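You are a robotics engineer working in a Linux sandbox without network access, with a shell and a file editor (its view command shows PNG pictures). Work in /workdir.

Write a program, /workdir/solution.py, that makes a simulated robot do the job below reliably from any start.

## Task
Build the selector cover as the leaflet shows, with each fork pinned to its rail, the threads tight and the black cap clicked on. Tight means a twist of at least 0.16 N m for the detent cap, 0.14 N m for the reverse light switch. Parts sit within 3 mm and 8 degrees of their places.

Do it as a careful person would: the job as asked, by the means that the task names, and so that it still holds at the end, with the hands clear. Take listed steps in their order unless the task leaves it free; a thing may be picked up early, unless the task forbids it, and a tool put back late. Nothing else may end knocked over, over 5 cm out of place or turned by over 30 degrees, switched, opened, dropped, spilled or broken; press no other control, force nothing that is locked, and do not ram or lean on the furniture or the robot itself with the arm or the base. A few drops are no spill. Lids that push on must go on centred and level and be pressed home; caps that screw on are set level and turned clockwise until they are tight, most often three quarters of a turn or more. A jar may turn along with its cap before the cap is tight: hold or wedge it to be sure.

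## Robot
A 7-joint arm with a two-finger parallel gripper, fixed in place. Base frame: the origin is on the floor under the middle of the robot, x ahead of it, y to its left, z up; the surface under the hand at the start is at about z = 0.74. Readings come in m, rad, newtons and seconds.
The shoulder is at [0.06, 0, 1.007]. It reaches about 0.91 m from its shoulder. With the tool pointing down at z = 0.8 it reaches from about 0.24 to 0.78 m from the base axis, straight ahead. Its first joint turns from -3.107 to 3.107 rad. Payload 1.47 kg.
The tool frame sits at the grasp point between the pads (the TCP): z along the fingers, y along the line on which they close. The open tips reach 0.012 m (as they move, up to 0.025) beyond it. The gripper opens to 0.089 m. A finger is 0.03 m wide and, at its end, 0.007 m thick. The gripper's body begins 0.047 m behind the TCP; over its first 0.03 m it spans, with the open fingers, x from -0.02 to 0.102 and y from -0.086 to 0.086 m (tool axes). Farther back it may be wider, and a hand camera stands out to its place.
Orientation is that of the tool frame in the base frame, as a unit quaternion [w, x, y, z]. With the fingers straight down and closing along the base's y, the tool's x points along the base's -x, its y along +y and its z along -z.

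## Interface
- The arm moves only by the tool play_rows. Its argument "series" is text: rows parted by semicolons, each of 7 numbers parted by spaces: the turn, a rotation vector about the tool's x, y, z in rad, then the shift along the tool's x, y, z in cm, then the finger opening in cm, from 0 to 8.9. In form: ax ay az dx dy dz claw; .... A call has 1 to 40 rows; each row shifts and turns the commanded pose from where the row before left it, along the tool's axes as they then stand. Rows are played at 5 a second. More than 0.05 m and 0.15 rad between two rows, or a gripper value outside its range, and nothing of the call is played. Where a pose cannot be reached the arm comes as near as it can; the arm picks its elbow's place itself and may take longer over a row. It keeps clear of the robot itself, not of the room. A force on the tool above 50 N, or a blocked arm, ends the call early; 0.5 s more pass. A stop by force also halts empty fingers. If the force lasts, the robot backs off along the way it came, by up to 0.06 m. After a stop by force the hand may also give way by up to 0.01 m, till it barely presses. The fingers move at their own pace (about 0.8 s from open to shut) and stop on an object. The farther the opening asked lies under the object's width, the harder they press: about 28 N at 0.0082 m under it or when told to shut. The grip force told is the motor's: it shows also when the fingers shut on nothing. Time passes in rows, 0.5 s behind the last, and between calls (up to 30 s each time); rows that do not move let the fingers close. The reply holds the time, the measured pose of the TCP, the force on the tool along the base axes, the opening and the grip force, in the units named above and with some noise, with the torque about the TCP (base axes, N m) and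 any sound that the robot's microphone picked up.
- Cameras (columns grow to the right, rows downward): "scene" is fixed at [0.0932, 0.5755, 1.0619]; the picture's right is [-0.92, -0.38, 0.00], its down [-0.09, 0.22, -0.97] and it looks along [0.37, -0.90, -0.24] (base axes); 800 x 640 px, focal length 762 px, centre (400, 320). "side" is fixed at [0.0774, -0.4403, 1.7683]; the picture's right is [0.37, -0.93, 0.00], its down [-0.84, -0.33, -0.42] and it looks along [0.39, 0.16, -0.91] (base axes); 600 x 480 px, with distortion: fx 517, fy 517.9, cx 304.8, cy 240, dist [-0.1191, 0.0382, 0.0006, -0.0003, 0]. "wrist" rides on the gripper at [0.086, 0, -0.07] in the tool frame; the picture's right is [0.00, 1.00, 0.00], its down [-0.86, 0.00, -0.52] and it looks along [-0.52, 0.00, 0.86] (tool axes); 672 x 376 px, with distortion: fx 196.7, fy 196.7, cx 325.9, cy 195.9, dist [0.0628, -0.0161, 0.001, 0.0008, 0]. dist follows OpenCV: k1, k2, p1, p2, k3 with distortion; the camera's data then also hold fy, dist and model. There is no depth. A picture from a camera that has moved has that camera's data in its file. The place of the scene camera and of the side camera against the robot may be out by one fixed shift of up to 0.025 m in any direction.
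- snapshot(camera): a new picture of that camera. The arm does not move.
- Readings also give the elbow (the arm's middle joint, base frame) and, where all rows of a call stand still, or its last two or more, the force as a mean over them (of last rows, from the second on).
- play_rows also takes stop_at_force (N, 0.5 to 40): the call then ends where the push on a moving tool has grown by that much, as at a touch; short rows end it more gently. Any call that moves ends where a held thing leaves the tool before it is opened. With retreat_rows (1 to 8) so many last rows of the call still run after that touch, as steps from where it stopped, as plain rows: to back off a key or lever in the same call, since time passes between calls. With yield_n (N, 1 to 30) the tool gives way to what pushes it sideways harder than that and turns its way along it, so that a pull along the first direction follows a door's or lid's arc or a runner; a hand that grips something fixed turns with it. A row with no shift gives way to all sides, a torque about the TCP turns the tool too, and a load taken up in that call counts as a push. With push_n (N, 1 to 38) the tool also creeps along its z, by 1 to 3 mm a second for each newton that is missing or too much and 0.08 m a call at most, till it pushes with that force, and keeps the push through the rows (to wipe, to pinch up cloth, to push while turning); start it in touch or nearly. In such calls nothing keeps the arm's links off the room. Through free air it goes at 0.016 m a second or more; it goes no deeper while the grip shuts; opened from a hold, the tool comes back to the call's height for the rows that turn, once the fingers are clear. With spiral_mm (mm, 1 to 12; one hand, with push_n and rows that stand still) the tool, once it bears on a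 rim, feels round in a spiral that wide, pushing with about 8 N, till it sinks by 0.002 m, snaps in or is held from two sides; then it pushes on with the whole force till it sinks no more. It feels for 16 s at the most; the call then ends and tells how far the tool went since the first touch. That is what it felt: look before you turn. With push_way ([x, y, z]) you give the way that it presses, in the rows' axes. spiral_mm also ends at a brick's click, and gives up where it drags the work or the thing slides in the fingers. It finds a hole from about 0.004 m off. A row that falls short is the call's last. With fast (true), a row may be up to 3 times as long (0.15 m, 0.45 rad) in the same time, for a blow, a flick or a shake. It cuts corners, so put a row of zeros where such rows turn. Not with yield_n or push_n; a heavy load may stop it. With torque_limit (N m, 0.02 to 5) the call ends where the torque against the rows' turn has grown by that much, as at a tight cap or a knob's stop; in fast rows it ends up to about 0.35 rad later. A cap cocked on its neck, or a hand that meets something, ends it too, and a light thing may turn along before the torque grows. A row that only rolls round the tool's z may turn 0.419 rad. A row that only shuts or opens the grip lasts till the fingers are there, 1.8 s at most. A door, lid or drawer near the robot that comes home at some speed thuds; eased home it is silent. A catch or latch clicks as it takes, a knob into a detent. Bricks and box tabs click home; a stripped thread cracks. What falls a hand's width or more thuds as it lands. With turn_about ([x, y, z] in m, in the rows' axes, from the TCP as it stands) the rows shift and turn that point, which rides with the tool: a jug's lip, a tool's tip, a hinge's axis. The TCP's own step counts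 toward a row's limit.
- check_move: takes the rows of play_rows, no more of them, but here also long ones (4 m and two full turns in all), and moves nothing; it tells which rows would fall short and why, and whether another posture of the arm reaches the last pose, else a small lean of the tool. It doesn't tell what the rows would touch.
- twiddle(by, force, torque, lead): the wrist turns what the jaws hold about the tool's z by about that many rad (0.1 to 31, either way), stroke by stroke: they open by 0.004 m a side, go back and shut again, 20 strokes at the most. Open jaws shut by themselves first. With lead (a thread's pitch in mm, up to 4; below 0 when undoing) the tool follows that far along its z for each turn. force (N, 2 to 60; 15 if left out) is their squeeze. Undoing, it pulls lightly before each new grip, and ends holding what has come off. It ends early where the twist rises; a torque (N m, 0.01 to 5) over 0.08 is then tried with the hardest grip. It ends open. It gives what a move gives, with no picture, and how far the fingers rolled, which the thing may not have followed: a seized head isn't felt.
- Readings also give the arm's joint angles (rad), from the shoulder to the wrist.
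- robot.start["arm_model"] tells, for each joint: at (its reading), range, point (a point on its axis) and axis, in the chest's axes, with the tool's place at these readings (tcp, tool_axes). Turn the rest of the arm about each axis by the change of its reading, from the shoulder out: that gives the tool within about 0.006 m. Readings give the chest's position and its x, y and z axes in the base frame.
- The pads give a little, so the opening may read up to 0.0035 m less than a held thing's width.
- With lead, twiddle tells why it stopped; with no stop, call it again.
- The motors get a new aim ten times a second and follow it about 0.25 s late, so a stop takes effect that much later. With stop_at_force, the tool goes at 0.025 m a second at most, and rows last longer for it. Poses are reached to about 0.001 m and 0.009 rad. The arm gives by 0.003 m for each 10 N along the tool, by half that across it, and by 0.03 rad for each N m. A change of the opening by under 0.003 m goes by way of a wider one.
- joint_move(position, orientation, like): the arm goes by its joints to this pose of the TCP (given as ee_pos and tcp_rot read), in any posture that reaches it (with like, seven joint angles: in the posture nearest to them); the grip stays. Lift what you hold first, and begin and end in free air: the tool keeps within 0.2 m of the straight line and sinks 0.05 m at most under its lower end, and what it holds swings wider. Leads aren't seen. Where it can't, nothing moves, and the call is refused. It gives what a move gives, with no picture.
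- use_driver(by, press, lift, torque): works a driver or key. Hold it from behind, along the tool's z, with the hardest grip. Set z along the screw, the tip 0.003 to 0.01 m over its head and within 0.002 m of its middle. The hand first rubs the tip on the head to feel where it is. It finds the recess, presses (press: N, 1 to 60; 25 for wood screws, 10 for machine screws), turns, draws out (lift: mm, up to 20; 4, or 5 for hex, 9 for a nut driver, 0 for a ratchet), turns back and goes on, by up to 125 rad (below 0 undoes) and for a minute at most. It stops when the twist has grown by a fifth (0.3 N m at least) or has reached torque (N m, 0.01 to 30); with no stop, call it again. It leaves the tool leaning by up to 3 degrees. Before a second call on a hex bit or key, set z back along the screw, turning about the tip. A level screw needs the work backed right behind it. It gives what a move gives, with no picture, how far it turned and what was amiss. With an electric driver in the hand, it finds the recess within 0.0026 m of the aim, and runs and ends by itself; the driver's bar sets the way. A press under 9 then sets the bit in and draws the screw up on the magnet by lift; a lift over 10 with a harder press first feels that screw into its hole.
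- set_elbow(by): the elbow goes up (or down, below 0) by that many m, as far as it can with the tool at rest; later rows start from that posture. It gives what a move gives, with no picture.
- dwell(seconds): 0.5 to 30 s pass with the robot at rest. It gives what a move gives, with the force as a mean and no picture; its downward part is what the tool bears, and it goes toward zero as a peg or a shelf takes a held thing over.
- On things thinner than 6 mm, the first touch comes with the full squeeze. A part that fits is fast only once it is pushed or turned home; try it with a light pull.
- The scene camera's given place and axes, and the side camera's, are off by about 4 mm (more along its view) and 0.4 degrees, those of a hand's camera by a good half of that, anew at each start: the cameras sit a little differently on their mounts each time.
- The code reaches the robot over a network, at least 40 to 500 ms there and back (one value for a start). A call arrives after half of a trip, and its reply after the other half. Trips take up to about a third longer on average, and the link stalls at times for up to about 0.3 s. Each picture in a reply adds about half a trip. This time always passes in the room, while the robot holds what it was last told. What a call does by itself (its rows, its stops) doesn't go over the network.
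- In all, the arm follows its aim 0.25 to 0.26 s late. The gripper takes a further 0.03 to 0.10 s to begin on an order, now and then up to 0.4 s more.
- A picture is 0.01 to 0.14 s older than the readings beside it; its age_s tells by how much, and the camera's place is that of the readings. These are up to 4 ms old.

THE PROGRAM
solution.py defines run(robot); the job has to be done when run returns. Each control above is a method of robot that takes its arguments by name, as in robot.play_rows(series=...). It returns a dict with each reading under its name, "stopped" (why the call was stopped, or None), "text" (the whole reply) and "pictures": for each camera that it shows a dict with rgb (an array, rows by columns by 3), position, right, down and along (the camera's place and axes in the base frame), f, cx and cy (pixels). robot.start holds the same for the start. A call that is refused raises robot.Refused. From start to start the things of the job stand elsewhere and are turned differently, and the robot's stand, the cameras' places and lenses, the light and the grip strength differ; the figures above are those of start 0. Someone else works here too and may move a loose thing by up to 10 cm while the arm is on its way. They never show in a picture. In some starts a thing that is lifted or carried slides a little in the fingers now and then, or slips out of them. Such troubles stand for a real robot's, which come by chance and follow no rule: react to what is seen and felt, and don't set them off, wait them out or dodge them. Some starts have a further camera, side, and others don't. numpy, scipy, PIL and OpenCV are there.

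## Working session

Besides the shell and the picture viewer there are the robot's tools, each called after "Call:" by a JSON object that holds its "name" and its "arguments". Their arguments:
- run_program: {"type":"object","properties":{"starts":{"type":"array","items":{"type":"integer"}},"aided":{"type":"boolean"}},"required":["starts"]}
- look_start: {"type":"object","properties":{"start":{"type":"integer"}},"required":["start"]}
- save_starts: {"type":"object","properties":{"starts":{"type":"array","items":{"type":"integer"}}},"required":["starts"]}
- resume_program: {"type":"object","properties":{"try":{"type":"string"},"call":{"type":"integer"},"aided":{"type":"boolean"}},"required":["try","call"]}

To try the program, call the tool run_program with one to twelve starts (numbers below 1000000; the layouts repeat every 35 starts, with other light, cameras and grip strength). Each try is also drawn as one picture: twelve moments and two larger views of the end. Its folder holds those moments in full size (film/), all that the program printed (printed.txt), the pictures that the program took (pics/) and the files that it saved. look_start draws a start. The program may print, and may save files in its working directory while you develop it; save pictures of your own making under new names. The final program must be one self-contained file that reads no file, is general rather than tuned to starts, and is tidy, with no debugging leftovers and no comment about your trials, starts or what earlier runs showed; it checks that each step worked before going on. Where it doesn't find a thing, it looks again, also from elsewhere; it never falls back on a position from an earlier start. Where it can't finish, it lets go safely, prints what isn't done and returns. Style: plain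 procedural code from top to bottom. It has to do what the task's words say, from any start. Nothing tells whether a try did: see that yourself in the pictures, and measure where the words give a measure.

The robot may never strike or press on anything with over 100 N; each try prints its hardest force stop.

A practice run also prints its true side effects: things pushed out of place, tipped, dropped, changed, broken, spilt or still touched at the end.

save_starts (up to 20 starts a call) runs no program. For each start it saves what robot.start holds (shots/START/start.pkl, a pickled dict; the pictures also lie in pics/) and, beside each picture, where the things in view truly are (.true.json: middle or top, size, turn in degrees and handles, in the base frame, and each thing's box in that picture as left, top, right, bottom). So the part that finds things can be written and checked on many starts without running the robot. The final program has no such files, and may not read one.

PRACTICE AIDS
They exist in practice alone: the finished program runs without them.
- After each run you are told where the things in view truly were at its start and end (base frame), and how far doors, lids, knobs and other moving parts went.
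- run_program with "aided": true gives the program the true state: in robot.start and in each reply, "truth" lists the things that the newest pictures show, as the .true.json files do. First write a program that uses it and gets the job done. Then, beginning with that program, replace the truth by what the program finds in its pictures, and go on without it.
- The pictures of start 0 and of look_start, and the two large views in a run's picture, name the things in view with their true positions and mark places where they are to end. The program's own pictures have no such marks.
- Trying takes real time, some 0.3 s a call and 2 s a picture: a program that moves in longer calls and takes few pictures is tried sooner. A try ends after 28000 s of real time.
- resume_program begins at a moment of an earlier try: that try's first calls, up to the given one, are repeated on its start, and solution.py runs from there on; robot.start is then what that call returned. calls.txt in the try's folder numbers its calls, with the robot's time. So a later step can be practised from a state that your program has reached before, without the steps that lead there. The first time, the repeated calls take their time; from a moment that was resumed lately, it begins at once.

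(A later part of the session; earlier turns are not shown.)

```bash
cd /workdir && cat src/k_building.py
```

```text
# ---------------------------------------------------------------- the rails

RAIL_OUT, RAIL_IN = -0.134, -0.073


def make_room(cell):
    """Pushes the empty cover on by its rear posts, as far as the leaflet or the clutter would be in the rails' way."""
    heads, lengths = np.array([(x, -0.087 + RAIL_OUT, 0.031) for x in (-0.044, -0.024, 0.024, 0.044)]), np.arange(0, 0.1, 0.002)
    for _ in range(3):
        chart, way = chart_of(cell, cell.parts), cell.cover.pose[:3, 1]
        length = lengths[np.argmax(rise(chart_of(cell, []).near, shifted(cell.cover.pose, np.outer(lengths, way)), heads) < 0)]
        if not length:
            return
        cell.claw = 0.06
        tools = cell.cover.pose @ pose((0, 0.016, 0.037 + tip_reach(cell.claw)), turn(np.outer((90, 270), DEG * Z)) @ DOWN)
        T = tools[arm_room(cell, chart, tools).argmax()]
        travel(cell, chart, T)
        reach(cell, T)
        feel(cell, (length + 0.015) * way, 38, 0.002)
        move_cover(cell, shifted(cell.cover.pose, ((cell.tool[:3, 3] - T[:3, 3]) @ way - 0.005) * way))
        move(cell, line(cell.aim, shifted(cell.aim, -0.008 * way)))
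        withdraw(cell)
        refind_cover(cell)


def clear_corridor(cell, seat):
    """Sets aside the loose parts that stand in the way of a rail."""
    point = apply(seat, -0.09 * Y)
    refresh(cell, close_views(cell, point * [1, 1, 0] + (TABLE + 0.015) * Z, 3, 0.18), point, 0.13)
    for _ in range(8):
        for part in [part for part in cell.parts if not part.placed]:
            x, y, z = apply(inverse(seat) @ part.pose, part.shape.edges[:, 0]).T
            if np.any((z > -0.014) & (y > -0.17) & (y < 0) & (abs(x) < np.where(y > -0.13, 0.03, 0.016))):
                break
        else:
            return
        part = closely_seen(cell, part.name, middle_of(part))
        if part:
            dislodge(cell, part)


def slide_in(cell, step, plan):
    """Feeds the held rail through the front post and its fork, as far as the fingers have room."""
    local, chart = inverse(cell.cover.pose) @ plan.goal, chart_of(cell, cell.parts)
    home = aloft(cell, chart, cell.cover.pose @ shifted(local, -RAIL_OUT * Y) @ inverse(cell.held.in_hand))
    line_up(cell, shifted(local, (RAIL_IN * (arm_room(cell, chart, home[None])[0] < 0) - RAIL_OUT) * Y))
    T, way = cell.cover.pose @ local @ inverse(cell.held.in_hand), cell.cover.pose[:3, 1]
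    travel(cell, chart, T)
    reach(cell, T)
    lengths = np.arange(RAIL_IN - RAIL_OUT, 0.09, 0.001)
    clear = rise(chart.near, shifted(T, np.outer(lengths, way)), np.vstack(hand_points(round((plan.width + PLAY) / MM)))) < 0
    length = lengths[max(np.argmin(np.append(clear, False)) - 1, 0)]
    for offset in search_offsets(Z, cell.cover.pose[:3, 0]):
        gone = (cell.tool[:3, 3] - T[:3, 3]) @ way
        move(cell, line(cell.aim, shifted(cell.aim, offset)))
        if not feel(cell, (length - gone) * way, 7, 0.0015):
            return let_go(cell)
        gone = (cell.tool[:3, 3] - T[:3, 3]) @ way
        move(cell, line(cell.aim, shifted(T, (gone - 0.004) * way)))
    if gone > 0.05:
        return let_go(cell)
    move(cell, line(cell.aim, T, 0.004))
    raise Setback('the rail does not go through its fork')


def roll_of(part, seat):
    """How far a rail is rolled from having its pin hole upright."""
    hole = seat[:3, :3].T @ part.pose[:3, 2]
    return wrap(2 * np.arctan2(hole[0], hole[2])) / 2


def home_rail(cell, step, part, seat):
    """Turns a rail that sticks in the cover till its pin hole stands upright, then pushes it home."""
    roll, out = roll_of(part, seat), -(inverse(seat) @ part.pose)[1, 3]
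    square = seat @ pose(-out * Y)
    if abs(roll) > 18 * DEG:
        for most in (45, 30, 15):
            poses = [square @ pose(0 * Y, turn(angle * Y)) for angle in (roll, roll - np.clip(roll, -most * DEG, most * DEG))]
            shaft = station(cell, part, poses, grips=cell.grips['rail'][:2])
            plan = transfer(shaft, shaft)
            if np.isfinite(plan.cost):
                break
        else:
            raise Setback('there is no room to turn the rail')
        part.pose = poses[0]
        take(cell, part, plan.hold, plan.width)
        part.pose = poses[1]
        move(cell, spaced(lambda f: turned(cell.aim, f * turn_of(poses[1][:3, :3] @ poses[0][:3, :3].T), seat[:3, 3]), 0.01, 0.08))
    elif abs(roll) > 4 * DEG and not hasattr(part, 'squared'):
        head = station(cell, part, [square], grips=cell.grips['rail'][-1:])
        plan = transfer(head, head)
        if np.isinf(plan.cost):
            raise Setback('there is no room to square the rail')
        part.pose = square
        take(cell, part, plan.hold, plan.width)
        part.squared = True
    elif out > 0.0012:
        out = poke(cell, part, apply(part.pose, -0.0248 * Y) - 0.004 * Z, seat[:3, 1], out, 7)
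        part.pose = seat @ pose(-out * Y, turn(roll * Y))
        return False
    else:
        return True
    set_claw(cell, plan.width + PLAY)
    withdraw(cell)
    return False


# ---------------------------------------------------------------- the threads

PITCH = 0.0015


def stroke_of(cell, part, low):
    """The best clockwise stroke for which there is room, down to the pose `low`: its grip, its first hold and its angle.

    A stroke is a whole number of facets long, unless the part is snug already.
    """
    poses, picks, options = [part.pose, low], np.ix_([0, 1, 23, 2, 22], range(4)), []
    charts = charts_with(cell, part, poses)
    for rank, grip in enumerate(cell.grips[part.name][:2]):
        costs, holds, _ = turn_costs(cell, charts, poses, Record(**vars(grip) | dict(holds=grip.holds[picks])), 24)
        costs, step = costs + 2 * grip.costs[picks], 24 // grip.turns
        for first, lean, depth in np.argwhere(np.isfinite(costs[::step])) * [step, 1, 1]:
            run = costs[(first - np.arange(24)) % 24, lean, depth]
            length = min(np.argmin(np.append(np.isfinite(run), False)) - 1, 21)
            length = length // step * step or length * (part.twist > 0.05)
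            if length:
                cost = run[:length + 1].mean() + 20 / length + 3 * (lean > 0) + 30 * rank
                options.append((cost, grip, holds[first, lean, depth], length * 15 * DEG))
    if not options:
        raise Setback(f'there is no room to turn the {part.name}')
    return min(options, key=lambda option: option[0])[1:]


def twist(cell, axis, angle, sink, row, **options):
    """Turns the tool clockwise about an upright axis, sinking as it goes; returns the angle reached and any stop."""
    before, start = cell.reply['joint angles'][6], cell.tool
    stop = play(cell, spaced(lambda f: shifted(turned(cell.aim, -f * angle * Z, axis), -f * sink * Z), 0.02, row), **options)
    reached, rolled = -turn_of(cell.tool[:3, :3] @ start[:3, :3].T)[2], cell.reply['joint angles'][6] - before
    return reached + 2 * np.pi * round((rolled - reached) / (2 * np.pi)), stop


def torque_about(cell, axis):
    reply = cell.robot.dwell(seconds=0.5)
    return reply['wrist_torque'][2] + np.cross(cell.tool[:3, 3] - axis, reply['force'])[2]


def tighten(cell, axis, angle, enough, width):
    """Turns on in small steps till the twist is enough or the stroke ends, then opens; returns the highest twist held."""
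    torques, highest = [0, 0], 0
    while len(torques) * 0.035 < angle and highest < enough:
        move(cell, [turned(cell.aim, -0.035 * Z, axis)])
        torques.append(torque_about(cell, axis))
        highest = max(highest, np.mean(torques[-3:]))
    set_claw(cell, width + PLAY)
    return highest - np.mean([torque_about(cell, axis) for _ in range(6)])


def screw_down(cell, step, part, seat):
    """Runs a threaded part down stroke by stroke, then tightens it and measures the twist."""
    high, axis = (inverse(seat) @ part.pose)[2, 3], seat[:3, 3]
    if part.twist > step.twist + 0.015 and high < 0.002:
        return True
    low = pose(axis, turn(bearing(part.pose[:3, 0]) * Z))
    part.pose = shifted(low, high * Z)
    grip, hold, angle = stroke_of(cell, part, low)
    take(cell, part, hold, grip.width)
    facet, used = 2 * np.pi / grip.turns, 0
    for _ in range(int(30 / angle) + 2):
        sink = np.clip(high, 0, PITCH * (angle - used) / (2 * np.pi))
        reached, stop = twist(cell, axis, angle - used, sink + 0.0003, 0.14, torque_limit=0.09)
        high -= sink * reached / (angle - used)
        part.pose = shifted(turned(low, -(used + reached) * Z, axis), high * Z)
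        back = facet * np.floor((used + reached) / facet + 0.15)
        used += reached - back
        set_claw(cell, grip.width + PLAY)
        twist(cell, axis, -back, 0, 0.42, fast=True)
        settle(cell, shifted(turned(low, -used * Z, axis), high * Z) @ hold)
        shut_on(cell, part, grip.width)
        if stop or used > angle - 0.1:
            break
    start = cell.tool
    part.twist = tighten(cell, axis, min(angle - used, 1.6), step.twist + 0.07, grip.width)
    part.pose = turned(part.pose, turn_of(cell.tool[:3, :3] @ start[:3, :3].T) * Z, axis)
    withdraw(cell)
    return False


# ---------------------------------------------------------------- the other seats

def press_home(cell, step, part, seat):
    """Presses a part down that has not sunk to its seat, or that has yet to click."""
    high = (inverse(seat) @ part.pose)[2, 3]
    if high < 0.0013 and (part.name != 'breather' or cell.clicks):
        return True
    if not step.press:
        part.placed = False
        raise Setback(f'the {part.name} does not lie in its seat')
    poke(cell, part, apply(seat, (high + part.shape.corners[:, 2].max()) * Z), -Z, high, step.press)
    return False


# ---------------------------------------------------------------- the job

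def step_of(name, place, depth, **details):
    """A step: the part, its seat in the cover's frame, and how deep it goes in (mm).

    `slack` is how far short of the seat the fingers may let go, `leeway` how far short it may stop, and
    `thread` how far it stands over its seat before it is screwed down.
    """
    axes = turn(np.pi / 2 * Y) if name == 'interlock' else np.eye(3)
    usual = dict(slack=0, leeway=0.0015, thread=0, press=0, enter=lower_in, finish=press_home)
    return Record(name=name, seat=pose(np.array(place) * MM, axes), depth=depth * MM, **usual | details)


def leaflet_steps():
    sides = (-34, 34)
    return [step_of('big fork', (-34, -11, 27.6), 4, leeway=0.0022), step_of('small fork', (34, -11, 27.6), 4, leeway=0.0022),
            *[step_of('rail', (x, -62, 40), 0, enter=slide_in, finish=home_rail) for x in sides],
            *[step_of('pin', (x, -21, 29.4), 23, slack=0.012, leeway=0.004, press=12) for x in sides],
            step_of('interlock', (-27, -53, 39.7), 20, leeway=0.003),
            *[step_of('plunger', (x, 50, 44.5), 18, slack=0.008, leeway=0.004, press=5) for x in sides],
            *[step_of('spring', (x, 50, 72.3), 11, slack=0.005, leeway=0.003, press=3) for x in sides],
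            *[step_of('cap', (x, 50, 54), 30, leeway=0.004, thread=0.005, twist=0.16, finish=screw_down) for x in sides],
            step_of('switch', (-90, -38, 20), 6, leeway=0.0025, thread=0.004, twist=0.14, finish=screw_down),
            step_of('breather', (90, -38, 26.7), 9, leeway=0.004, press=22)]


def goals_of(cell, step, part):
    """The stations at which a step's part can be handed over to the cover."""
    seat = cell.cover.pose @ shifted(step.seat, step.thread * Z)
    if step.name == 'rail':
        return [station(cell, part, [seat @ pose(RAIL_OUT * Y), seat @ pose(RAIL_IN * Y)])]
    ends = [seat] + [seat @ turned(pose(), np.pi * X, part.shape.middle)] * (step.name in ('spring', 'interlock'))
    return [station(cell, part, [T], step.slack) for T in ends]


def bring(cell, step):
    """Moves a step's part into the cover and returns it, or to a spare place on its way there."""
    if step.name == 'rail':
        clear_corridor(cell, cell.cover.pose @ step.seat)
    elif not any(part.placed for part in cell.parts):
        make_room(cell)
    part = locate(cell, step.name)
    goals = goals_of(cell, step, part)
    if all(np.isinf(goal.costs).all() for goal in goals):
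        raise Setback(f'there is no room to put the {step.name} in')
    plan = next_move(cell, part, goals)
    if np.isinf(plan.cost):
        return dislodge(cell, part)
    pick_up(cell, part, plan)
    if not any(plan.end is goal for goal in goals):
        return set_down(cell, plan)
    step.enter(cell, step, plan)
    part.placed = True
    if (inverse(cell.cover.pose @ step.seat) @ part.pose)[2, 2] < 0:
        part.pose = part.pose @ turned(pose(), np.pi * (Y if step.name == 'rail' else X), part.shape.middle)
    return part


def stances_in(step, part, seat, wide):
    """Poses in which a part that was put in may stand; `wide` adds the unlikely ones."""
    if step.name == 'rail':
        return [part.pose @ pose(y * MM * Y, turn(roll * Y)) for y in range(-48 if wide else -4, 9, 4) for roll in (0, np.pi / 2)]
    highs = np.arange(0, (step.depth if wide else part.pose[2, 3] - seat[2, 3]) + 0.004, 0.0025)
    poses = [pose(seat[:3, 3] + high * Z, part.pose[:3, :3]) for high in highs]
    leans = [lean * DEG * heading(way * DEG) for lean in (12, 28) for way in np.arange(0, 360, 60)] * wide
    return poses + [turned(T, lean, T[:3, 3]) for T in poses[::2] for lean in leans]


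def inspect(cell, step, part):
    """Finds how a part that was put in stands in the cover; a setback if it is not in line with its seat."""
    others, axis = cell.large + [other for other in cell.parts if other is not part], 1 if step.name == 'rail' else 2
    for wide in (False, True):
        views = close_views(cell, part.pose[:3, 3] if step.name == 'rail' else middle_of(part), 2 + 2 * wide)
        track_cover(cell, views)
        seat = cell.cover.pose @ step.seat
        guesses = [thing_at(cell, part.name, T) for T in [part.pose] + stances_in(step, part, seat, wide)]
        supports = [fit(cell, views, guess, spread(1.5, 3), others, reaches=(3, 2, 1.5, 1.5)) for guess in guesses]
        found = guesses[np.argmax(supports)].pose
        off = inverse(seat) @ found
        aside = np.delete(apply(off, part.shape.middle) - part.shape.middle, axis)
        seen = max(supports) * min(paint_match(cell, views, part.shape, found[None], np.zeros((1, 3))).item(), 0.45) ** 0.5 > 0.27
        if seen and np.linalg.norm(aside) < 0.0025 and off[axis, axis] > np.cos(7 * DEG):
            part.pose = found
            return seat
    part.pose, part.placed = found, False
    if not seen:
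        forget(cell, part)
        refresh(cell, views, seat[:3, 3], 0.1)
    raise Setback(f'the {part.name} is not in line with its seat')


def presumed_in(cell, step, spot):
    """The step's part as it would stand in its seat, if it was lost right over that; it has yet to be seen there."""
    part = thing_at(cell, step.name, cell.cover.pose @ shifted(step.seat, step.thread * Z))
    if step.name == 'rail':
        part.pose = part.pose @ pose(RAIL_IN * Y)
    if spot is None or np.linalg.norm((spot - part.pose[:3, 3])[:2]) > 0.06:
        return None
    part.placed = True
    cell.parts.append(part)
    return part


def carry_out(cell, step):
    """Works at one step of the leaflet till it is seen to be done."""
    part, cell.shunned = None, []
    for _ in range(45):
        try:
            if cell.upset:
                part = presumed_in(cell, step, recover(cell)) or part
            cell.upset = False
            if not (part and part.placed):
                part = bring(cell, step)
            if part and step.finish(cell, step, part, inspect(cell, step, part)):
                return
        except Setback as setback:
            print(f'{step.name}: {setback}')
            cell.upset = True
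            if len(cell.shunned) > 12:
                break
    raise Setback(f'the {step.name} could not be fitted')


def get_bearings(cell):
    for phase in (0, 0.27, -0.27):
        try:
            return find_fixtures(cell, phase)
        except Setback as setback:
            print(f'Looking again: {setback}')
    raise Setback('the cover and the things around it could not be found')


def stand_clear(cell):
    """Sets down what is still in the hand, and lifts the hand."""
    for _ in range(4):
        try:
            if cell.held or cell.upset:
                recover(cell)
            break
        except Setback as setback:
            print(f'Letting go: {setback}')
    play(cell, line(cell.aim, shifted(cell.aim, 0.05 * Z)))


def connect(robot):
    cell = Record(robot=robot, model=robot.start['arm_model'], shapes=all_shapes(), mount=np.eye(4), clarity=1, claw=WIDE, in_step=True,
                  held=None, clicks=0, upset=False, shunned=[], parts=[], leads=[], boards=[], large=[], clutter=np.uint16(0))
    cell.grips = {name: [grip_of(cell.shapes[name], *grip) for grip in GRIPS[name.split()[-1]]] for name in COUNTS}
    note(cell, robot.start, tool_of(robot.start))
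    return cell


def run(robot):
    cell, steps = connect(robot), leaflet_steps()
    try:
        get_bearings(cell)
        survey(cell)
        while steps:
            carry_out(cell, steps[0])
            steps.pop(0)
    except Setback as setback:
        print(f'Stopped: {setback}. Not done: {", ".join(step.name for step in steps)}.')
    stand_clear(cell)
```

```bash
cd /workdir && cat src/f_arm.py src/g_moving.py src/h_looking.py
```

```text
# ---------------------------------------------------------------- the arm

SHOULDER = np.array([0.06, 0, 1.007])
DOWN = np.diag([1.0, -1, -1])
WIDE = 0.089


def tool_of(reply):
    w, x, y, z = reply['tcp_rot']
    return pose(reply['ee_pos'], Rotation.from_quat([x, y, z, w]).as_matrix())


def stance_of(T):
    """A tool pose as the arm sees it: azimuth, radius, height, lean (two numbers) and spin."""
    offset = T[..., :3, 3] - SHOULDER
    azimuth = bearing(offset)
    R = turn(-azimuth[..., None] * Z) @ T[..., :3, :3]
    hinge = np.cross(-Z, R[..., 2])
    lean = unit(hinge) * np.arctan2(np.linalg.norm(hinge, axis=-1), -R[..., 2, 2])[..., None]
    spin = bearing((turn(-lean) @ R)[..., 0])
    return np.stack([azimuth, np.hypot(offset[..., 0], offset[..., 1]), T[..., 2, 3], lean[..., 0], lean[..., 1], spin], -1)


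def pose_at(stance):
    azimuth, radius, height, side, pitch, spin = np.moveaxis(np.asarray(stance, float), -1, 0)[..., None]
    place = SHOULDER * [1, 1, 0] + radius * heading(azimuth[..., 0]) + height * Z
    return pose(place, turn(azimuth * Z) @ turn(side * X + pitch * Y) @ turn(spin * Z) @ DOWN)


def chain(model, joints):
    """Tool poses, joint places and joint axes for rows of joint angles."""
    T = pose(np.tile(SHOULDER * Z, (len(joints), 1)))
    places, axes = [], []
    for angles, at, point, axis in zip(joints.T, model['at'], np.array(model['point']), unit(model['axis'])):
        places.append(T[:, :3, :3] @ point + T[:, :3, 3])
        axes.append(T[:, :3, :3] @ axis)
        R = turn((angles - at)[:, None] * axis)
        T = T @ pose(point - R @ point, R)
    tool = pose(model['tcp'], axes_from(model['tool_axes'][2], np.array(model['tool_axes'][0])))
    return T @ tool, np.stack(places, 1), np.stack(axes, 1)


def postures(model, targets):
    """Elbow-up joint angles for tool poses, the joints' places, and each joint's room to its limits or to a straight arm or wrist."""
    stance = stance_of(targets)
    joints = np.tile([0, 0.3, 0, 1.7, 0, 1.0, 0], (len(targets), 1))
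    joints[:, 0], joints[:, 6] = stance[:, 0], -stance[:, 5]
    for _ in range(14):
        tools, places, axes = chain(model, joints)
        miss = np.hstack([targets[:, :3, 3] - tools[:, :3, 3],
                          0.25 * turn_of(targets[:, :3, :3] @ tools[:, :3, :3].transpose(0, 2, 1))])
        J = np.concatenate([np.cross(axes, tools[:, None, :3, 3] - places), 0.25 * axes], 2)
        step = (J @ np.linalg.solve(J.transpose(0, 2, 1) @ J + 1e-5 * np.eye(6), miss[..., None]))[..., 0]
        joints += step / np.maximum(1, abs(step).max(1, keepdims=True) / 0.25)
    joints[:, 6] = wrap(joints[:, 6])
    low, high = np.array(model['range']).T
    low[[3, 5]] = 0.45, 0.2
    room = np.minimum(joints - low, high - joints) - 0.1
    return joints, places, np.where(np.linalg.norm(miss, axis=1, keepdims=True) < 0.001, room, -1)


def unwound(stance, last_joint):
    """The stance with its spin counted the way that the arm's last joint gets there."""
    return stance + np.eye(6)[5] * 2 * np.pi * np.round((-last_joint - stance[5]) / (2 * np.pi))


def spaced(pose_of, step, twist=0.14):
    """Poses along a path (a function of 0 to 1) that are close enough to be rows."""
    count = 1
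    while True:
        poses = [pose_of(f) for f in np.linspace(0, 1, count + 1)]
        excess = (np.array([gap_between(a, b) for a, b in zip(poses, poses[1:])]) / [step, twist]).max()
        if excess <= 1:
            return poses[1:]
        count = max(count + 1, int(count * excess))


def line(A, B, step=0.02):
    swing = turn_of(B[:3, :3] @ A[:3, :3].T)
    return spaced(lambda f: pose(A[:3, 3] + f * (B[:3, 3] - A[:3, 3]), turn(f * swing) @ A[:3, :3]), step)


def rows_of(start, poses, opening):
    steps = [inverse(a) @ b for a, b in zip([start] + poses, poses)]
    return '; '.join(' '.join('%.6f' % v for v in (*turn_of(D[:3, :3]), *D[:3, 3] * 100, opening * 100)) for D in steps)


def note(cell, reply, aim=None):
    """Keeps a reply; without an aim, the tool's measured pose is the one that rows go on from."""
    cell.reply, cell.tool = reply, tool_of(reply)
    cell.aim, cell.in_step = (cell.tool, False) if aim is None else (aim, cell.in_step)
    cell.clicks += any(word in line for line in reply['text'].splitlines() if 'heard' in line for word in ('snap', 'click'))
    if cell.held and 'left the tool' in reply['text']:
        raise Setback(f'the {cell.held.name} slipped out of the fingers')


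def play(cell, poses, **options):
    """Plays tool poses; returns why they were cut short, or None."""
    for first in range(0, len(poses), 40):
        batch = poses[first:first + 40]
        reply = cell.robot.play_rows(series=rows_of(cell.aim, batch, cell.claw), **options)
        stop = reply['stopped'] or ('out of reach' if 'out of reach' in reply['text'] else None)
        note(cell, reply, None if stop or 'push_n' in options or 'yield_n' in options else batch[-1])
        if stop:
            return stop
    return None


def move(cell, poses, **options):
    stop = play(cell, poses, **options)
    if stop:
        raise Setback(f'a move was cut short: {stop}')


def set_claw(cell, opening):
    cell.claw = float(np.clip(opening, 0, WIDE))
    play(cell, [cell.aim] * 2)


def straighten(cell):
    """In free air, after a touch or a drift of the elbow: gives the arm a known aim and, bit by bit, its usual posture."""
    aim, joints = cell.tool, np.array(cell.reply['joint angles'])
    usual = postures(cell.model, aim[None])[0][0]
    usual[6] += 2 * np.pi * round((joints[6] - usual[6]) / (2 * np.pi))
    drift = abs(usual - joints).max()
    if cell.in_step and drift < 0.35:
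        return
    for like in np.linspace(joints, usual, 2 + int(drift / 0.25))[1:]:
        try:
            reply = cell.robot.joint_move(position=aim[:3, 3].tolist(), like=like.tolist(),
                                          orientation=np.roll(Rotation.from_matrix(aim[:3, :3]).as_quat(), 1).tolist())
        except cell.robot.Refused:
            return
        cell.in_step = True
        note(cell, reply, None if reply['stopped'] else aim)
        if reply['stopped']:
            raise Setback(f'a move was cut short: {reply["stopped"]}')


def settle(cell, T):
    """Takes up what is left between the tool and a pose that it was sent to."""
    for _ in range(3):
        miss, swing = T[:3, 3] - cell.tool[:3, 3], turn_of(T[:3, :3] @ cell.tool[:3, :3].T)
        if np.linalg.norm(miss * [1, 1, 0.5]) < 0.0005 and np.linalg.norm(swing) < 0.3 * DEG:
            return
        move(cell, line(cell.aim, nudged(cell.aim, 0.8 * np.concatenate([miss, swing]), cell.aim[:3, 3])))


# ---------------------------------------------------------------- moving clear of things

@cache
def hand_points(opening_mm):
    """Points over the fingers, over their links, and over the body with the camera."""
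    pieces = hand_pieces(opening_mm * MM)
    shapes = shape_of(pieces[:4], 3.5), shape_of(pieces[4:6], 6), shape_of(pieces[6:], 9)
    return [np.vstack([shape.corners, shape.edges[:, 0], shape.skin[:, 0]]) for shape in shapes]


def chart_of(cell, parts, gripped=()):
    """Height maps of the fixtures and the parts, widened by 1, 3 and 8 mm; `bare` leaves out the gripped ones."""
    bare = widened(np.maximum(cell.clutter, heights_of(cell.boards + cell.large + parts)), 1)
    fine = np.maximum(bare, widened(heights_of(gripped), 1)) if gripped else bare
    near = widened(fine, 2)
    return Record(bare=bare, fine=fine, near=near, wide=widened(widened(near, 2), 3))


def rise(heights, poses, points):
    """How far each pose has to rise for points that ride on it to clear a height map."""
    needs = np.zeros(len(poses))
    for first in range(0, len(poses), 200):
        chunk = np.float32(poses[first:first + 200])
        places = np.float32(points) @ chunk[:, :3, :3].transpose(0, 2, 1) + chunk[:, None, :3, 3]
        needs[first:first + 200] = (height_at(heights, places) - places[..., 2]).max(1)
    return needs


def arm_room(cell, chart, poses, joints=7):
    """The room that each pose leaves to the limits of the first joints; -1 where the arm cannot take it or would hit something."""
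    _, places, room = postures(cell.model, poses)
    ends = places[:, 3], places[:, 5], places[:, 6], poses[:, :3, 3] - 0.12 * poses[:, :3, 2]
    middles = np.concatenate([np.linspace(a, b, count, axis=1) for a, b, count in zip(ends, ends[1:], (12, 5, 3))], 1)
    around = np.vstack([0.055 * heading(np.arange(8) * np.pi / 4) - 0.025 * Z, -0.055 * Z])
    points = middles[:, :, None] + around
    return np.where((points[..., 2] > height_at(chart.wide, points)).all((1, 2)), room[:, :joints].min(1), -1)


def headroom(cell, chart, poses):
    """How far each pose has to rise for the hand and its load to travel, also over parts that are not known."""
    if not hasattr(chart, 'travel'):
        chart.travel = np.maximum(cv2.dilate(chart.wide, np.ones((13, 13))) + 10, 60)
    openings = {round(cell.reply['grip_width'] / MM), round(cell.claw / MM)}
    points = [group[::3] for opening in openings for group in hand_points(opening)]
    if cell.held:
        points.append(apply(cell.held.in_hand, cell.held.shape.edges[::5, 0]))
    return rise(chart.travel, poses, np.vstack(points))


def aloft(cell, chart, T):
    return shifted(T, max(0, headroom(cell, chart, T[None])[0]) * Z)


def route(cell, chart, goal):
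    """Poses from the aim to a goal: in toward the robot if need be, around it and out again, each leg as low as is clear."""
    start = unwound(stance_of(aloft(cell, chart, cell.aim)), cell.reply['joint angles'][6])
    end = unwound(stance_of(goal), postures(cell.model, goal[None])[0][0, 6])
    ways = []
    for radius in (None, 0.68, 0.6, 0.48, 0.36):
        stops = np.array([start, end] if radius is None else [start, start, end, end])
        stops[1:-1, 1] = np.minimum(stops[1:-1, 1], radius or 0)
        legs = [np.linspace(a, b, 2 + int(np.max(abs(b - a) * [32, 50, 50, 8, 8, 6]))) for a, b in zip(stops, stops[1:])]
        for leg in legs:
            leg[:, 2] += max(0, headroom(cell, chart, pose_at(leg)).max() - 0.002)
        room = arm_room(cell, chart, pose_at(np.vstack(legs)), 6)
        if room[np.argmax(room > -0.08):].min() > -0.08:
            corners = np.vstack([leg[[0, -1]] for leg in legs])
            lift = corners[:, 2].max() - stops[:, 2].max()
            ways.append((3 * lift + abs(np.diff(stops[:, 1])).sum(), corners))
            if lift < 0.04:
                break
    if not ways:
        raise Setback('there is no clear way for the arm')
    corners = min(ways, key=lambda way: way[0])[1]
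    legs = [spaced(lambda f: pose_at(a + f * (b - a)), 0.045) for a, b in zip(corners, corners[1:]) if abs(b - a).max() > 1e-4]
    return line(cell.aim, pose_at(corners[0]), 0.03) + sum(legs, []) + line(pose_at(corners[-1]), goal, 0.03)


def travel(cell, chart, T):
    """Takes the tool to a pose, or as low over it as it can travel."""
    cell.target = T
    if not cell.in_step:
        move(cell, line(cell.aim, aloft(cell, chart, cell.aim), 0.02))
    straighten(cell)
    move(cell, route(cell, chart, aloft(cell, chart, T)))


# ---------------------------------------------------------------- looking

def look(cell):
    return view_of(cell.robot.snapshot(camera='wrist')['pictures']['wrist'], cell.reply['grip_width'], cell.mount)


def views_from(cell, chart, poses):
    views = []
    for T in poses:
        try:
            travel(cell, chart, T)
        except Setback:
            if cell.held:
                raise
        views.append(look(cell))
    return views


def screens(cell):
    """The things that may hide a part from the camera."""
    return cell.large + [part for part in cell.parts if part.placed]


def close_views(cell, point, count=3, least=0.12, spun=False):
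    """Views of a point from nearby and from several sides; `spun` also has the camera turned between them."""
    cell.claw = cell.claw if cell.held else WIDE
    chart, azimuth = chart_of(cell, cell.parts), bearing(point - SHOULDER)
    rays = unit([(u, v, 1) for u, v in ((-0.6, -0.45), (0.6, -0.45), (0, -0.65), (-0.6, 0), (0.6, 0), (0, 0.1))]) @ CAMERA[:3, :3].T
    axes = np.array([turn((azimuth + spin) * Z) @ turn(-tilt * Y) @ DOWN for spin in np.arange(-5, 6) * 0.52 for tilt in (0, 0.25, 0.55)])
    ways, eyes = (axes @ rays.T).transpose(0, 2, 1), axes @ CAMERA[:3, 3]
    distances = least + np.array([0, 0.02, 0.04, 0.07, 0.1, 0.14, 0.19])[:, None, None, None]
    poses = pose(point - distances * ways - eyes[:, None], axes[:, None]).reshape(len(distances), -1, 4, 4)
    clear = headroom(cell, chart, poses.reshape(-1, 4, 4)).reshape(len(distances), -1) < 0
    nearest, index = clear.argmax(0)[clear.any(0)], np.flatnonzero(clear.any(0))
    poses, ways, cost = poses[nearest, index], ways.reshape(-1, 3)[index], 12 * distances.ravel()[nearest]
    cost += np.where(arm_room(cell, chart, poses) > 0, 0, np.inf) + 3 * (ways[:, 2] > -0.7)
    for thing in cell.large:
        back = inverse(thing.pose)
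        cost += [9 * hidden_by(thing.shape, apply(back, point[None]), apply(back @ T, CAMERA[:3, 3]))[0] for T in poses]
    spins, last, chosen = stance_of(poses)[:, 5], stance_of(cell.aim)[5], []
    while len(chosen) < count and np.isfinite(cost).any():
        k = np.argmin(cost + 0.3 * abs(spins - last))
        chosen.append(k)
        last = spins[k]
        cost += 3 * np.exp(-np.sum((ways - ways[k]) ** 2, 1) / 0.25) + spun * 4 * np.exp(-wrap(spins - last) ** 2)
    chosen.sort(key=lambda k: spins[k])
    backward = chosen and 2 * stance_of(cell.aim)[5] > spins[chosen[0]] + spins[chosen[-1]]
    return views_from(cell, chart, poses[chosen[::-1] if backward else chosen])


def home_in(cell, views, thing, others=()):
    """Fits a flat-standing thing whose pose may be out by a centimetre."""
    tries = [thing_at(cell, thing.name, shifted(thing.pose, by)) for by in [0 * X, *0.007 * heading(np.arange(6) * np.pi / 3)]]
    supports = [fit(cell, views[:3], guess, spread(5, 0, 2, 0), others, reaches=(8, 6, 4, 3)) for guess in tries]
    thing.pose = tries[np.argmax(supports)].pose


def ring_views(cell, azimuths):
    """Views from over the height of the leaflet."""
    return views_from(cell, chart_of(cell, []), [pose_at([azimuth, 0.44, 1.09, 0, -0.55, 0]) for azimuth in azimuths])


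def calibrate(cell, views):
    """Sets the cover's pose and the camera's seat on the hand right together, and notes how sharp the camera is."""
    tries, mount_play = [], np.diag(np.square([0.002, 0.002, 0.005, 0.005, 0.005, 0.005]))
    for offset in (0 * X, *np.diag([5, 5, 8]), *np.diag([-5, -5, -8])):
        cover, cell.mount = thing_at(cell, 'cover', cell.cover.pose), pose(offset * MM)
        for reaches in ((16, 12, 8, 6), (6, 4, 3, 2, 1.5, 1.5)):
            support = fit(cell, views, cover, spread(5, 0, 2, 0), reaches=reaches, mount_play=mount_play)
        tries.append((support, cover.pose, cell.mount))
    support, cell.cover.pose, cell.mount = max(tries, key=lambda tried: tried[0])
    if support < 0.52:
        cell.mount = np.eye(4)
        raise Setback('the cover does not match its close views')
    cell.clarity = min(1, support / 0.72)


def find_fixtures(cell, phase):
    """Finds the cover, the leaflet, the boards and the bench, and sets the camera's seat on the hand right."""
    move(cell, line(cell.aim, shifted(cell.aim, max(0, 1.09 - cell.aim[2, 3]) * Z)))
    first, views, cell.large, cell.boards = stance_of(tool_of(cell.robot.start))[0] + phase, [], [], []
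    for azimuth in first + np.array([0, -0.6, 0.6, 1.2, -1.2, -1.8, 1.8]):
        views += ring_views(cell, [wrap(azimuth)])
        cover = find_fixture(cell, views, tone_plan(cell, views), 'cover', 4)
        if cover:
            break
    else:
        raise Setback('the cover is not in sight')
    ring = bearing(cover.pose[:3, 3] - SHOULDER) + phase + np.linspace(-1.1, 1.1, 5)
    ring = [a for a in ring if min(abs(a - stance_of(view.tool)[0]) for view in views) > 0.2]
    views += ring_views(cell, ring[::1 if azimuth < np.mean(ring) else -1])
    plan = tone_plan(cell, views)
    cover, leaflet, *boards = (find_fixture(cell, views, plan, name, count)
                               for name, count in (('cover', 4), ('leaflet', 4), ('left board', 8), ('right board', 8)))
    if not (cover and leaflet and all(boards)):
        raise Setback('the cover, the leaflet and the parts boards are not all in sight')
    cell.cover, cell.large, cell.boards, cover.lost = cover, [cover, leaflet], boards, False
    near = close_views(cell, apply(cover.pose, 0.04 * Z), 5, spun=True)
    calibrate(cell, near + views[-2:])
    for thing in [leaflet] + boards:
        fit(cell, nearest_views(cell, views + near, thing.pose[:3, 3], 5), thing, spread(3, 0, 1, 0))
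    cell.bench = find_bench(cell, views)
    cell.places, cell.clutter = map_bench(cell, views)


def missing(cell):
    have = [part.name for part in cell.parts]
    return [name for name, count in COUNTS.items() for _ in range(count - have.count(name))]


def survey(cell, phase=0.0):
    """Sweeps the bench in arcs and finds the loose parts afresh."""
    chart, middle, poses = chart_of(cell, cell.parts), bearing(cell.cover.pose[:3, 3] - SHOULDER), []
    spots = cell.places[::40][height_at(chart.wide, cell.places[::40]) < TABLE + 0.06]
    for arc, (radius, pitch) in enumerate(((0.35, 0), (0.46, 0.25), (0.6, 0.45), (0.74, 0.55))):
        azimuths = middle + (np.arange(-12, 13) + phase) * 0.17 / radius
        tools = pose_at([(azimuth, radius, TABLE, 0, -pitch, 0) for azimuth in azimuths if abs(azimuth - middle) < 1.45])
        tools[:, :2, 3] -= (tools[:, :3, :3] @ CAMERA[:3, 3])[:, :2]
        tools[:, 2, 3] += np.maximum(headroom(cell, chart, tools), 0.1)
        useful = np.sum(np.linalg.norm((tools[:, None, :3, 3] - spots)[..., :2], axis=2) < 0.12, 1) > 15
        poses += list(tools[useful & (tools[:, 2, 3] < TABLE + 0.2) & (arm_room(cell, chart, tools) > 0)][::(-1) ** arc])
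    views = views_from(cell, chart, poses)
    cell.parts, cell.leads = [part for part in cell.parts if part.placed], []
    find_loose(cell, views, cell.places)


def find_loose(cell, views, places, fits=()):
    """Adds the missing parts that the views show on the places, and keeps what else stands out as leads."""
    found, patches = find_parts(cell, views, places, missing(cell), cell.large + cell.parts, fits)
    cell.parts += found
    cell.leads = [lead for lead in cell.leads if np.linalg.norm((places - lead.point)[:, :2], axis=1).min() > 0.005]
    cell.leads += [Record(point=patch.places.mean(0), shows={paint: len(spots) for paint, spots in patch.spots.items()})
                   for patch in patches if len(patch.places) > 4]


def forget(cell, part):
    cell.parts = [other for other in cell.parts if other is not part]


def refresh(cell, views, point, radius):
    """Brings what is known of the loose parts around a point up to date."""
    doubtful = []
    for part in [part for part in cell.parts if not part.placed and np.linalg.norm((middle_of(part) - point)[:2]) < radius]:
        others = cell.large + [other for other in cell.parts if other is not part]
        if len(nearest_views(cell, views, middle_of(part), 2, others)) > 1:
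            forget(cell, part)
            part = best_twin(cell, views, part, others, spread(2, 6))
            (cell.parts if part.merit > 0.5 else doubtful).append(part)
    places = cell.places[np.linalg.norm((cell.places - point)[:, :2], axis=1) < radius + 0.02]
    if missing(cell) and len(places):
        find_loose(cell, views, places, doubtful)


def on_cover(cell, part):
    return np.all(abs(apply(inverse(cell.cover.pose), middle_of(part))) < (0.115, 0.075, 1))


def loose(cell, name):
    """The loose parts of a kind, in the order in which to take them."""
    parts = [part for part in cell.parts if part.name == name and not part.placed]
    return sorted(parts, key=lambda part: (not on_cover(cell, part), part.misses - part.merit))


def closely_seen(cell, name, point):
    """The loose part of this kind that close views show at or near a point, or None."""
    for least, radius in ((0.12, 0.07), (0.22, 0.14)):
        refresh(cell, close_views(cell, point, 3, least), point, radius)
        near = [(np.linalg.norm(middle_of(part) - point), k) for k, part in enumerate(loose(cell, name))]
        if near and min(near)[0] < radius:
            return loose(cell, name)[min(near)[1]] if least == 0.12 and min(near)[0] < 0.04 else None
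    return None


def locate(cell, name):
    """A loose part of this kind, just seen from close by; looks further afield as long as there is none."""
    paint, followed, surveys = mark_of(cell, name)[0], [], 0
    for _ in range(20):
        leads = [lead for lead in cell.leads if lead.shows[paint] > 2 and all(np.linalg.norm(lead.point - point) > 0.04 for point in followed)]
        if loose(cell, name):
            part = closely_seen(cell, name, middle_of(loose(cell, name)[0]))
            if part:
                return part
        elif leads and len(followed) < 3 + 2 * surveys:
            followed.append(max(leads, key=lambda lead: lead.shows[paint]).point)
            refresh(cell, close_views(cell, followed[-1] + 0.01 * Z, 4), followed[-1], 0.06)
        elif surveys < 2:
            followed, surveys = [], surveys + 1
            survey(cell, surveys * 0.4)
    raise Setback(f'no {name} is in sight')


def track_cover(cell, views):
    """Follows the cover, and the parts in it, if it has shifted; a setback if the views do not show it where they should."""
    cover = thing_at(cell, 'cover', cell.cover.pose)
    others = cell.parts + [cell.held] * bool(cell.held)
    if sum(in_sight(cell, view, apply(cover.pose, cover.shape.edges[::9, 0]), []).mean() for view in views) < 0.3:
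        return
    if fit(cell, views, cover, spread(1.5, 0, 1, 0), others, reaches=(4, 3, 2, 1.5)) < 0.5:
        home_in(cell, views, cover, others)
        cell.cover.lost = fit(cell, views, cover, spread(3, 0, 2, 0), others, reaches=(4, 3, 2, 1.5)) < 0.42
        if cell.cover.lost:
            raise Setback('the cover is not where it was')
    move_cover(cell, cover.pose)
    cell.cover.lost = False


def move_cover(cell, T):
    for part in cell.parts:
        if part.placed:
            part.pose = T @ inverse(cell.cover.pose) @ part.pose
    cell.cover.pose = T


def refind_cover(cell):
    """Finds the cover again after it has been moved."""
    views = close_views(cell, cell.cover.pose[:3, 3], 3, 0.3)
    cover = find_fixture(cell, views, tone_plan(cell, views), 'cover', 6)
    if cover:
        move_cover(cell, cover.pose)
    track_cover(cell, close_views(cell, apply(cell.cover.pose, 0.04 * Z), 3, 0.16))
```

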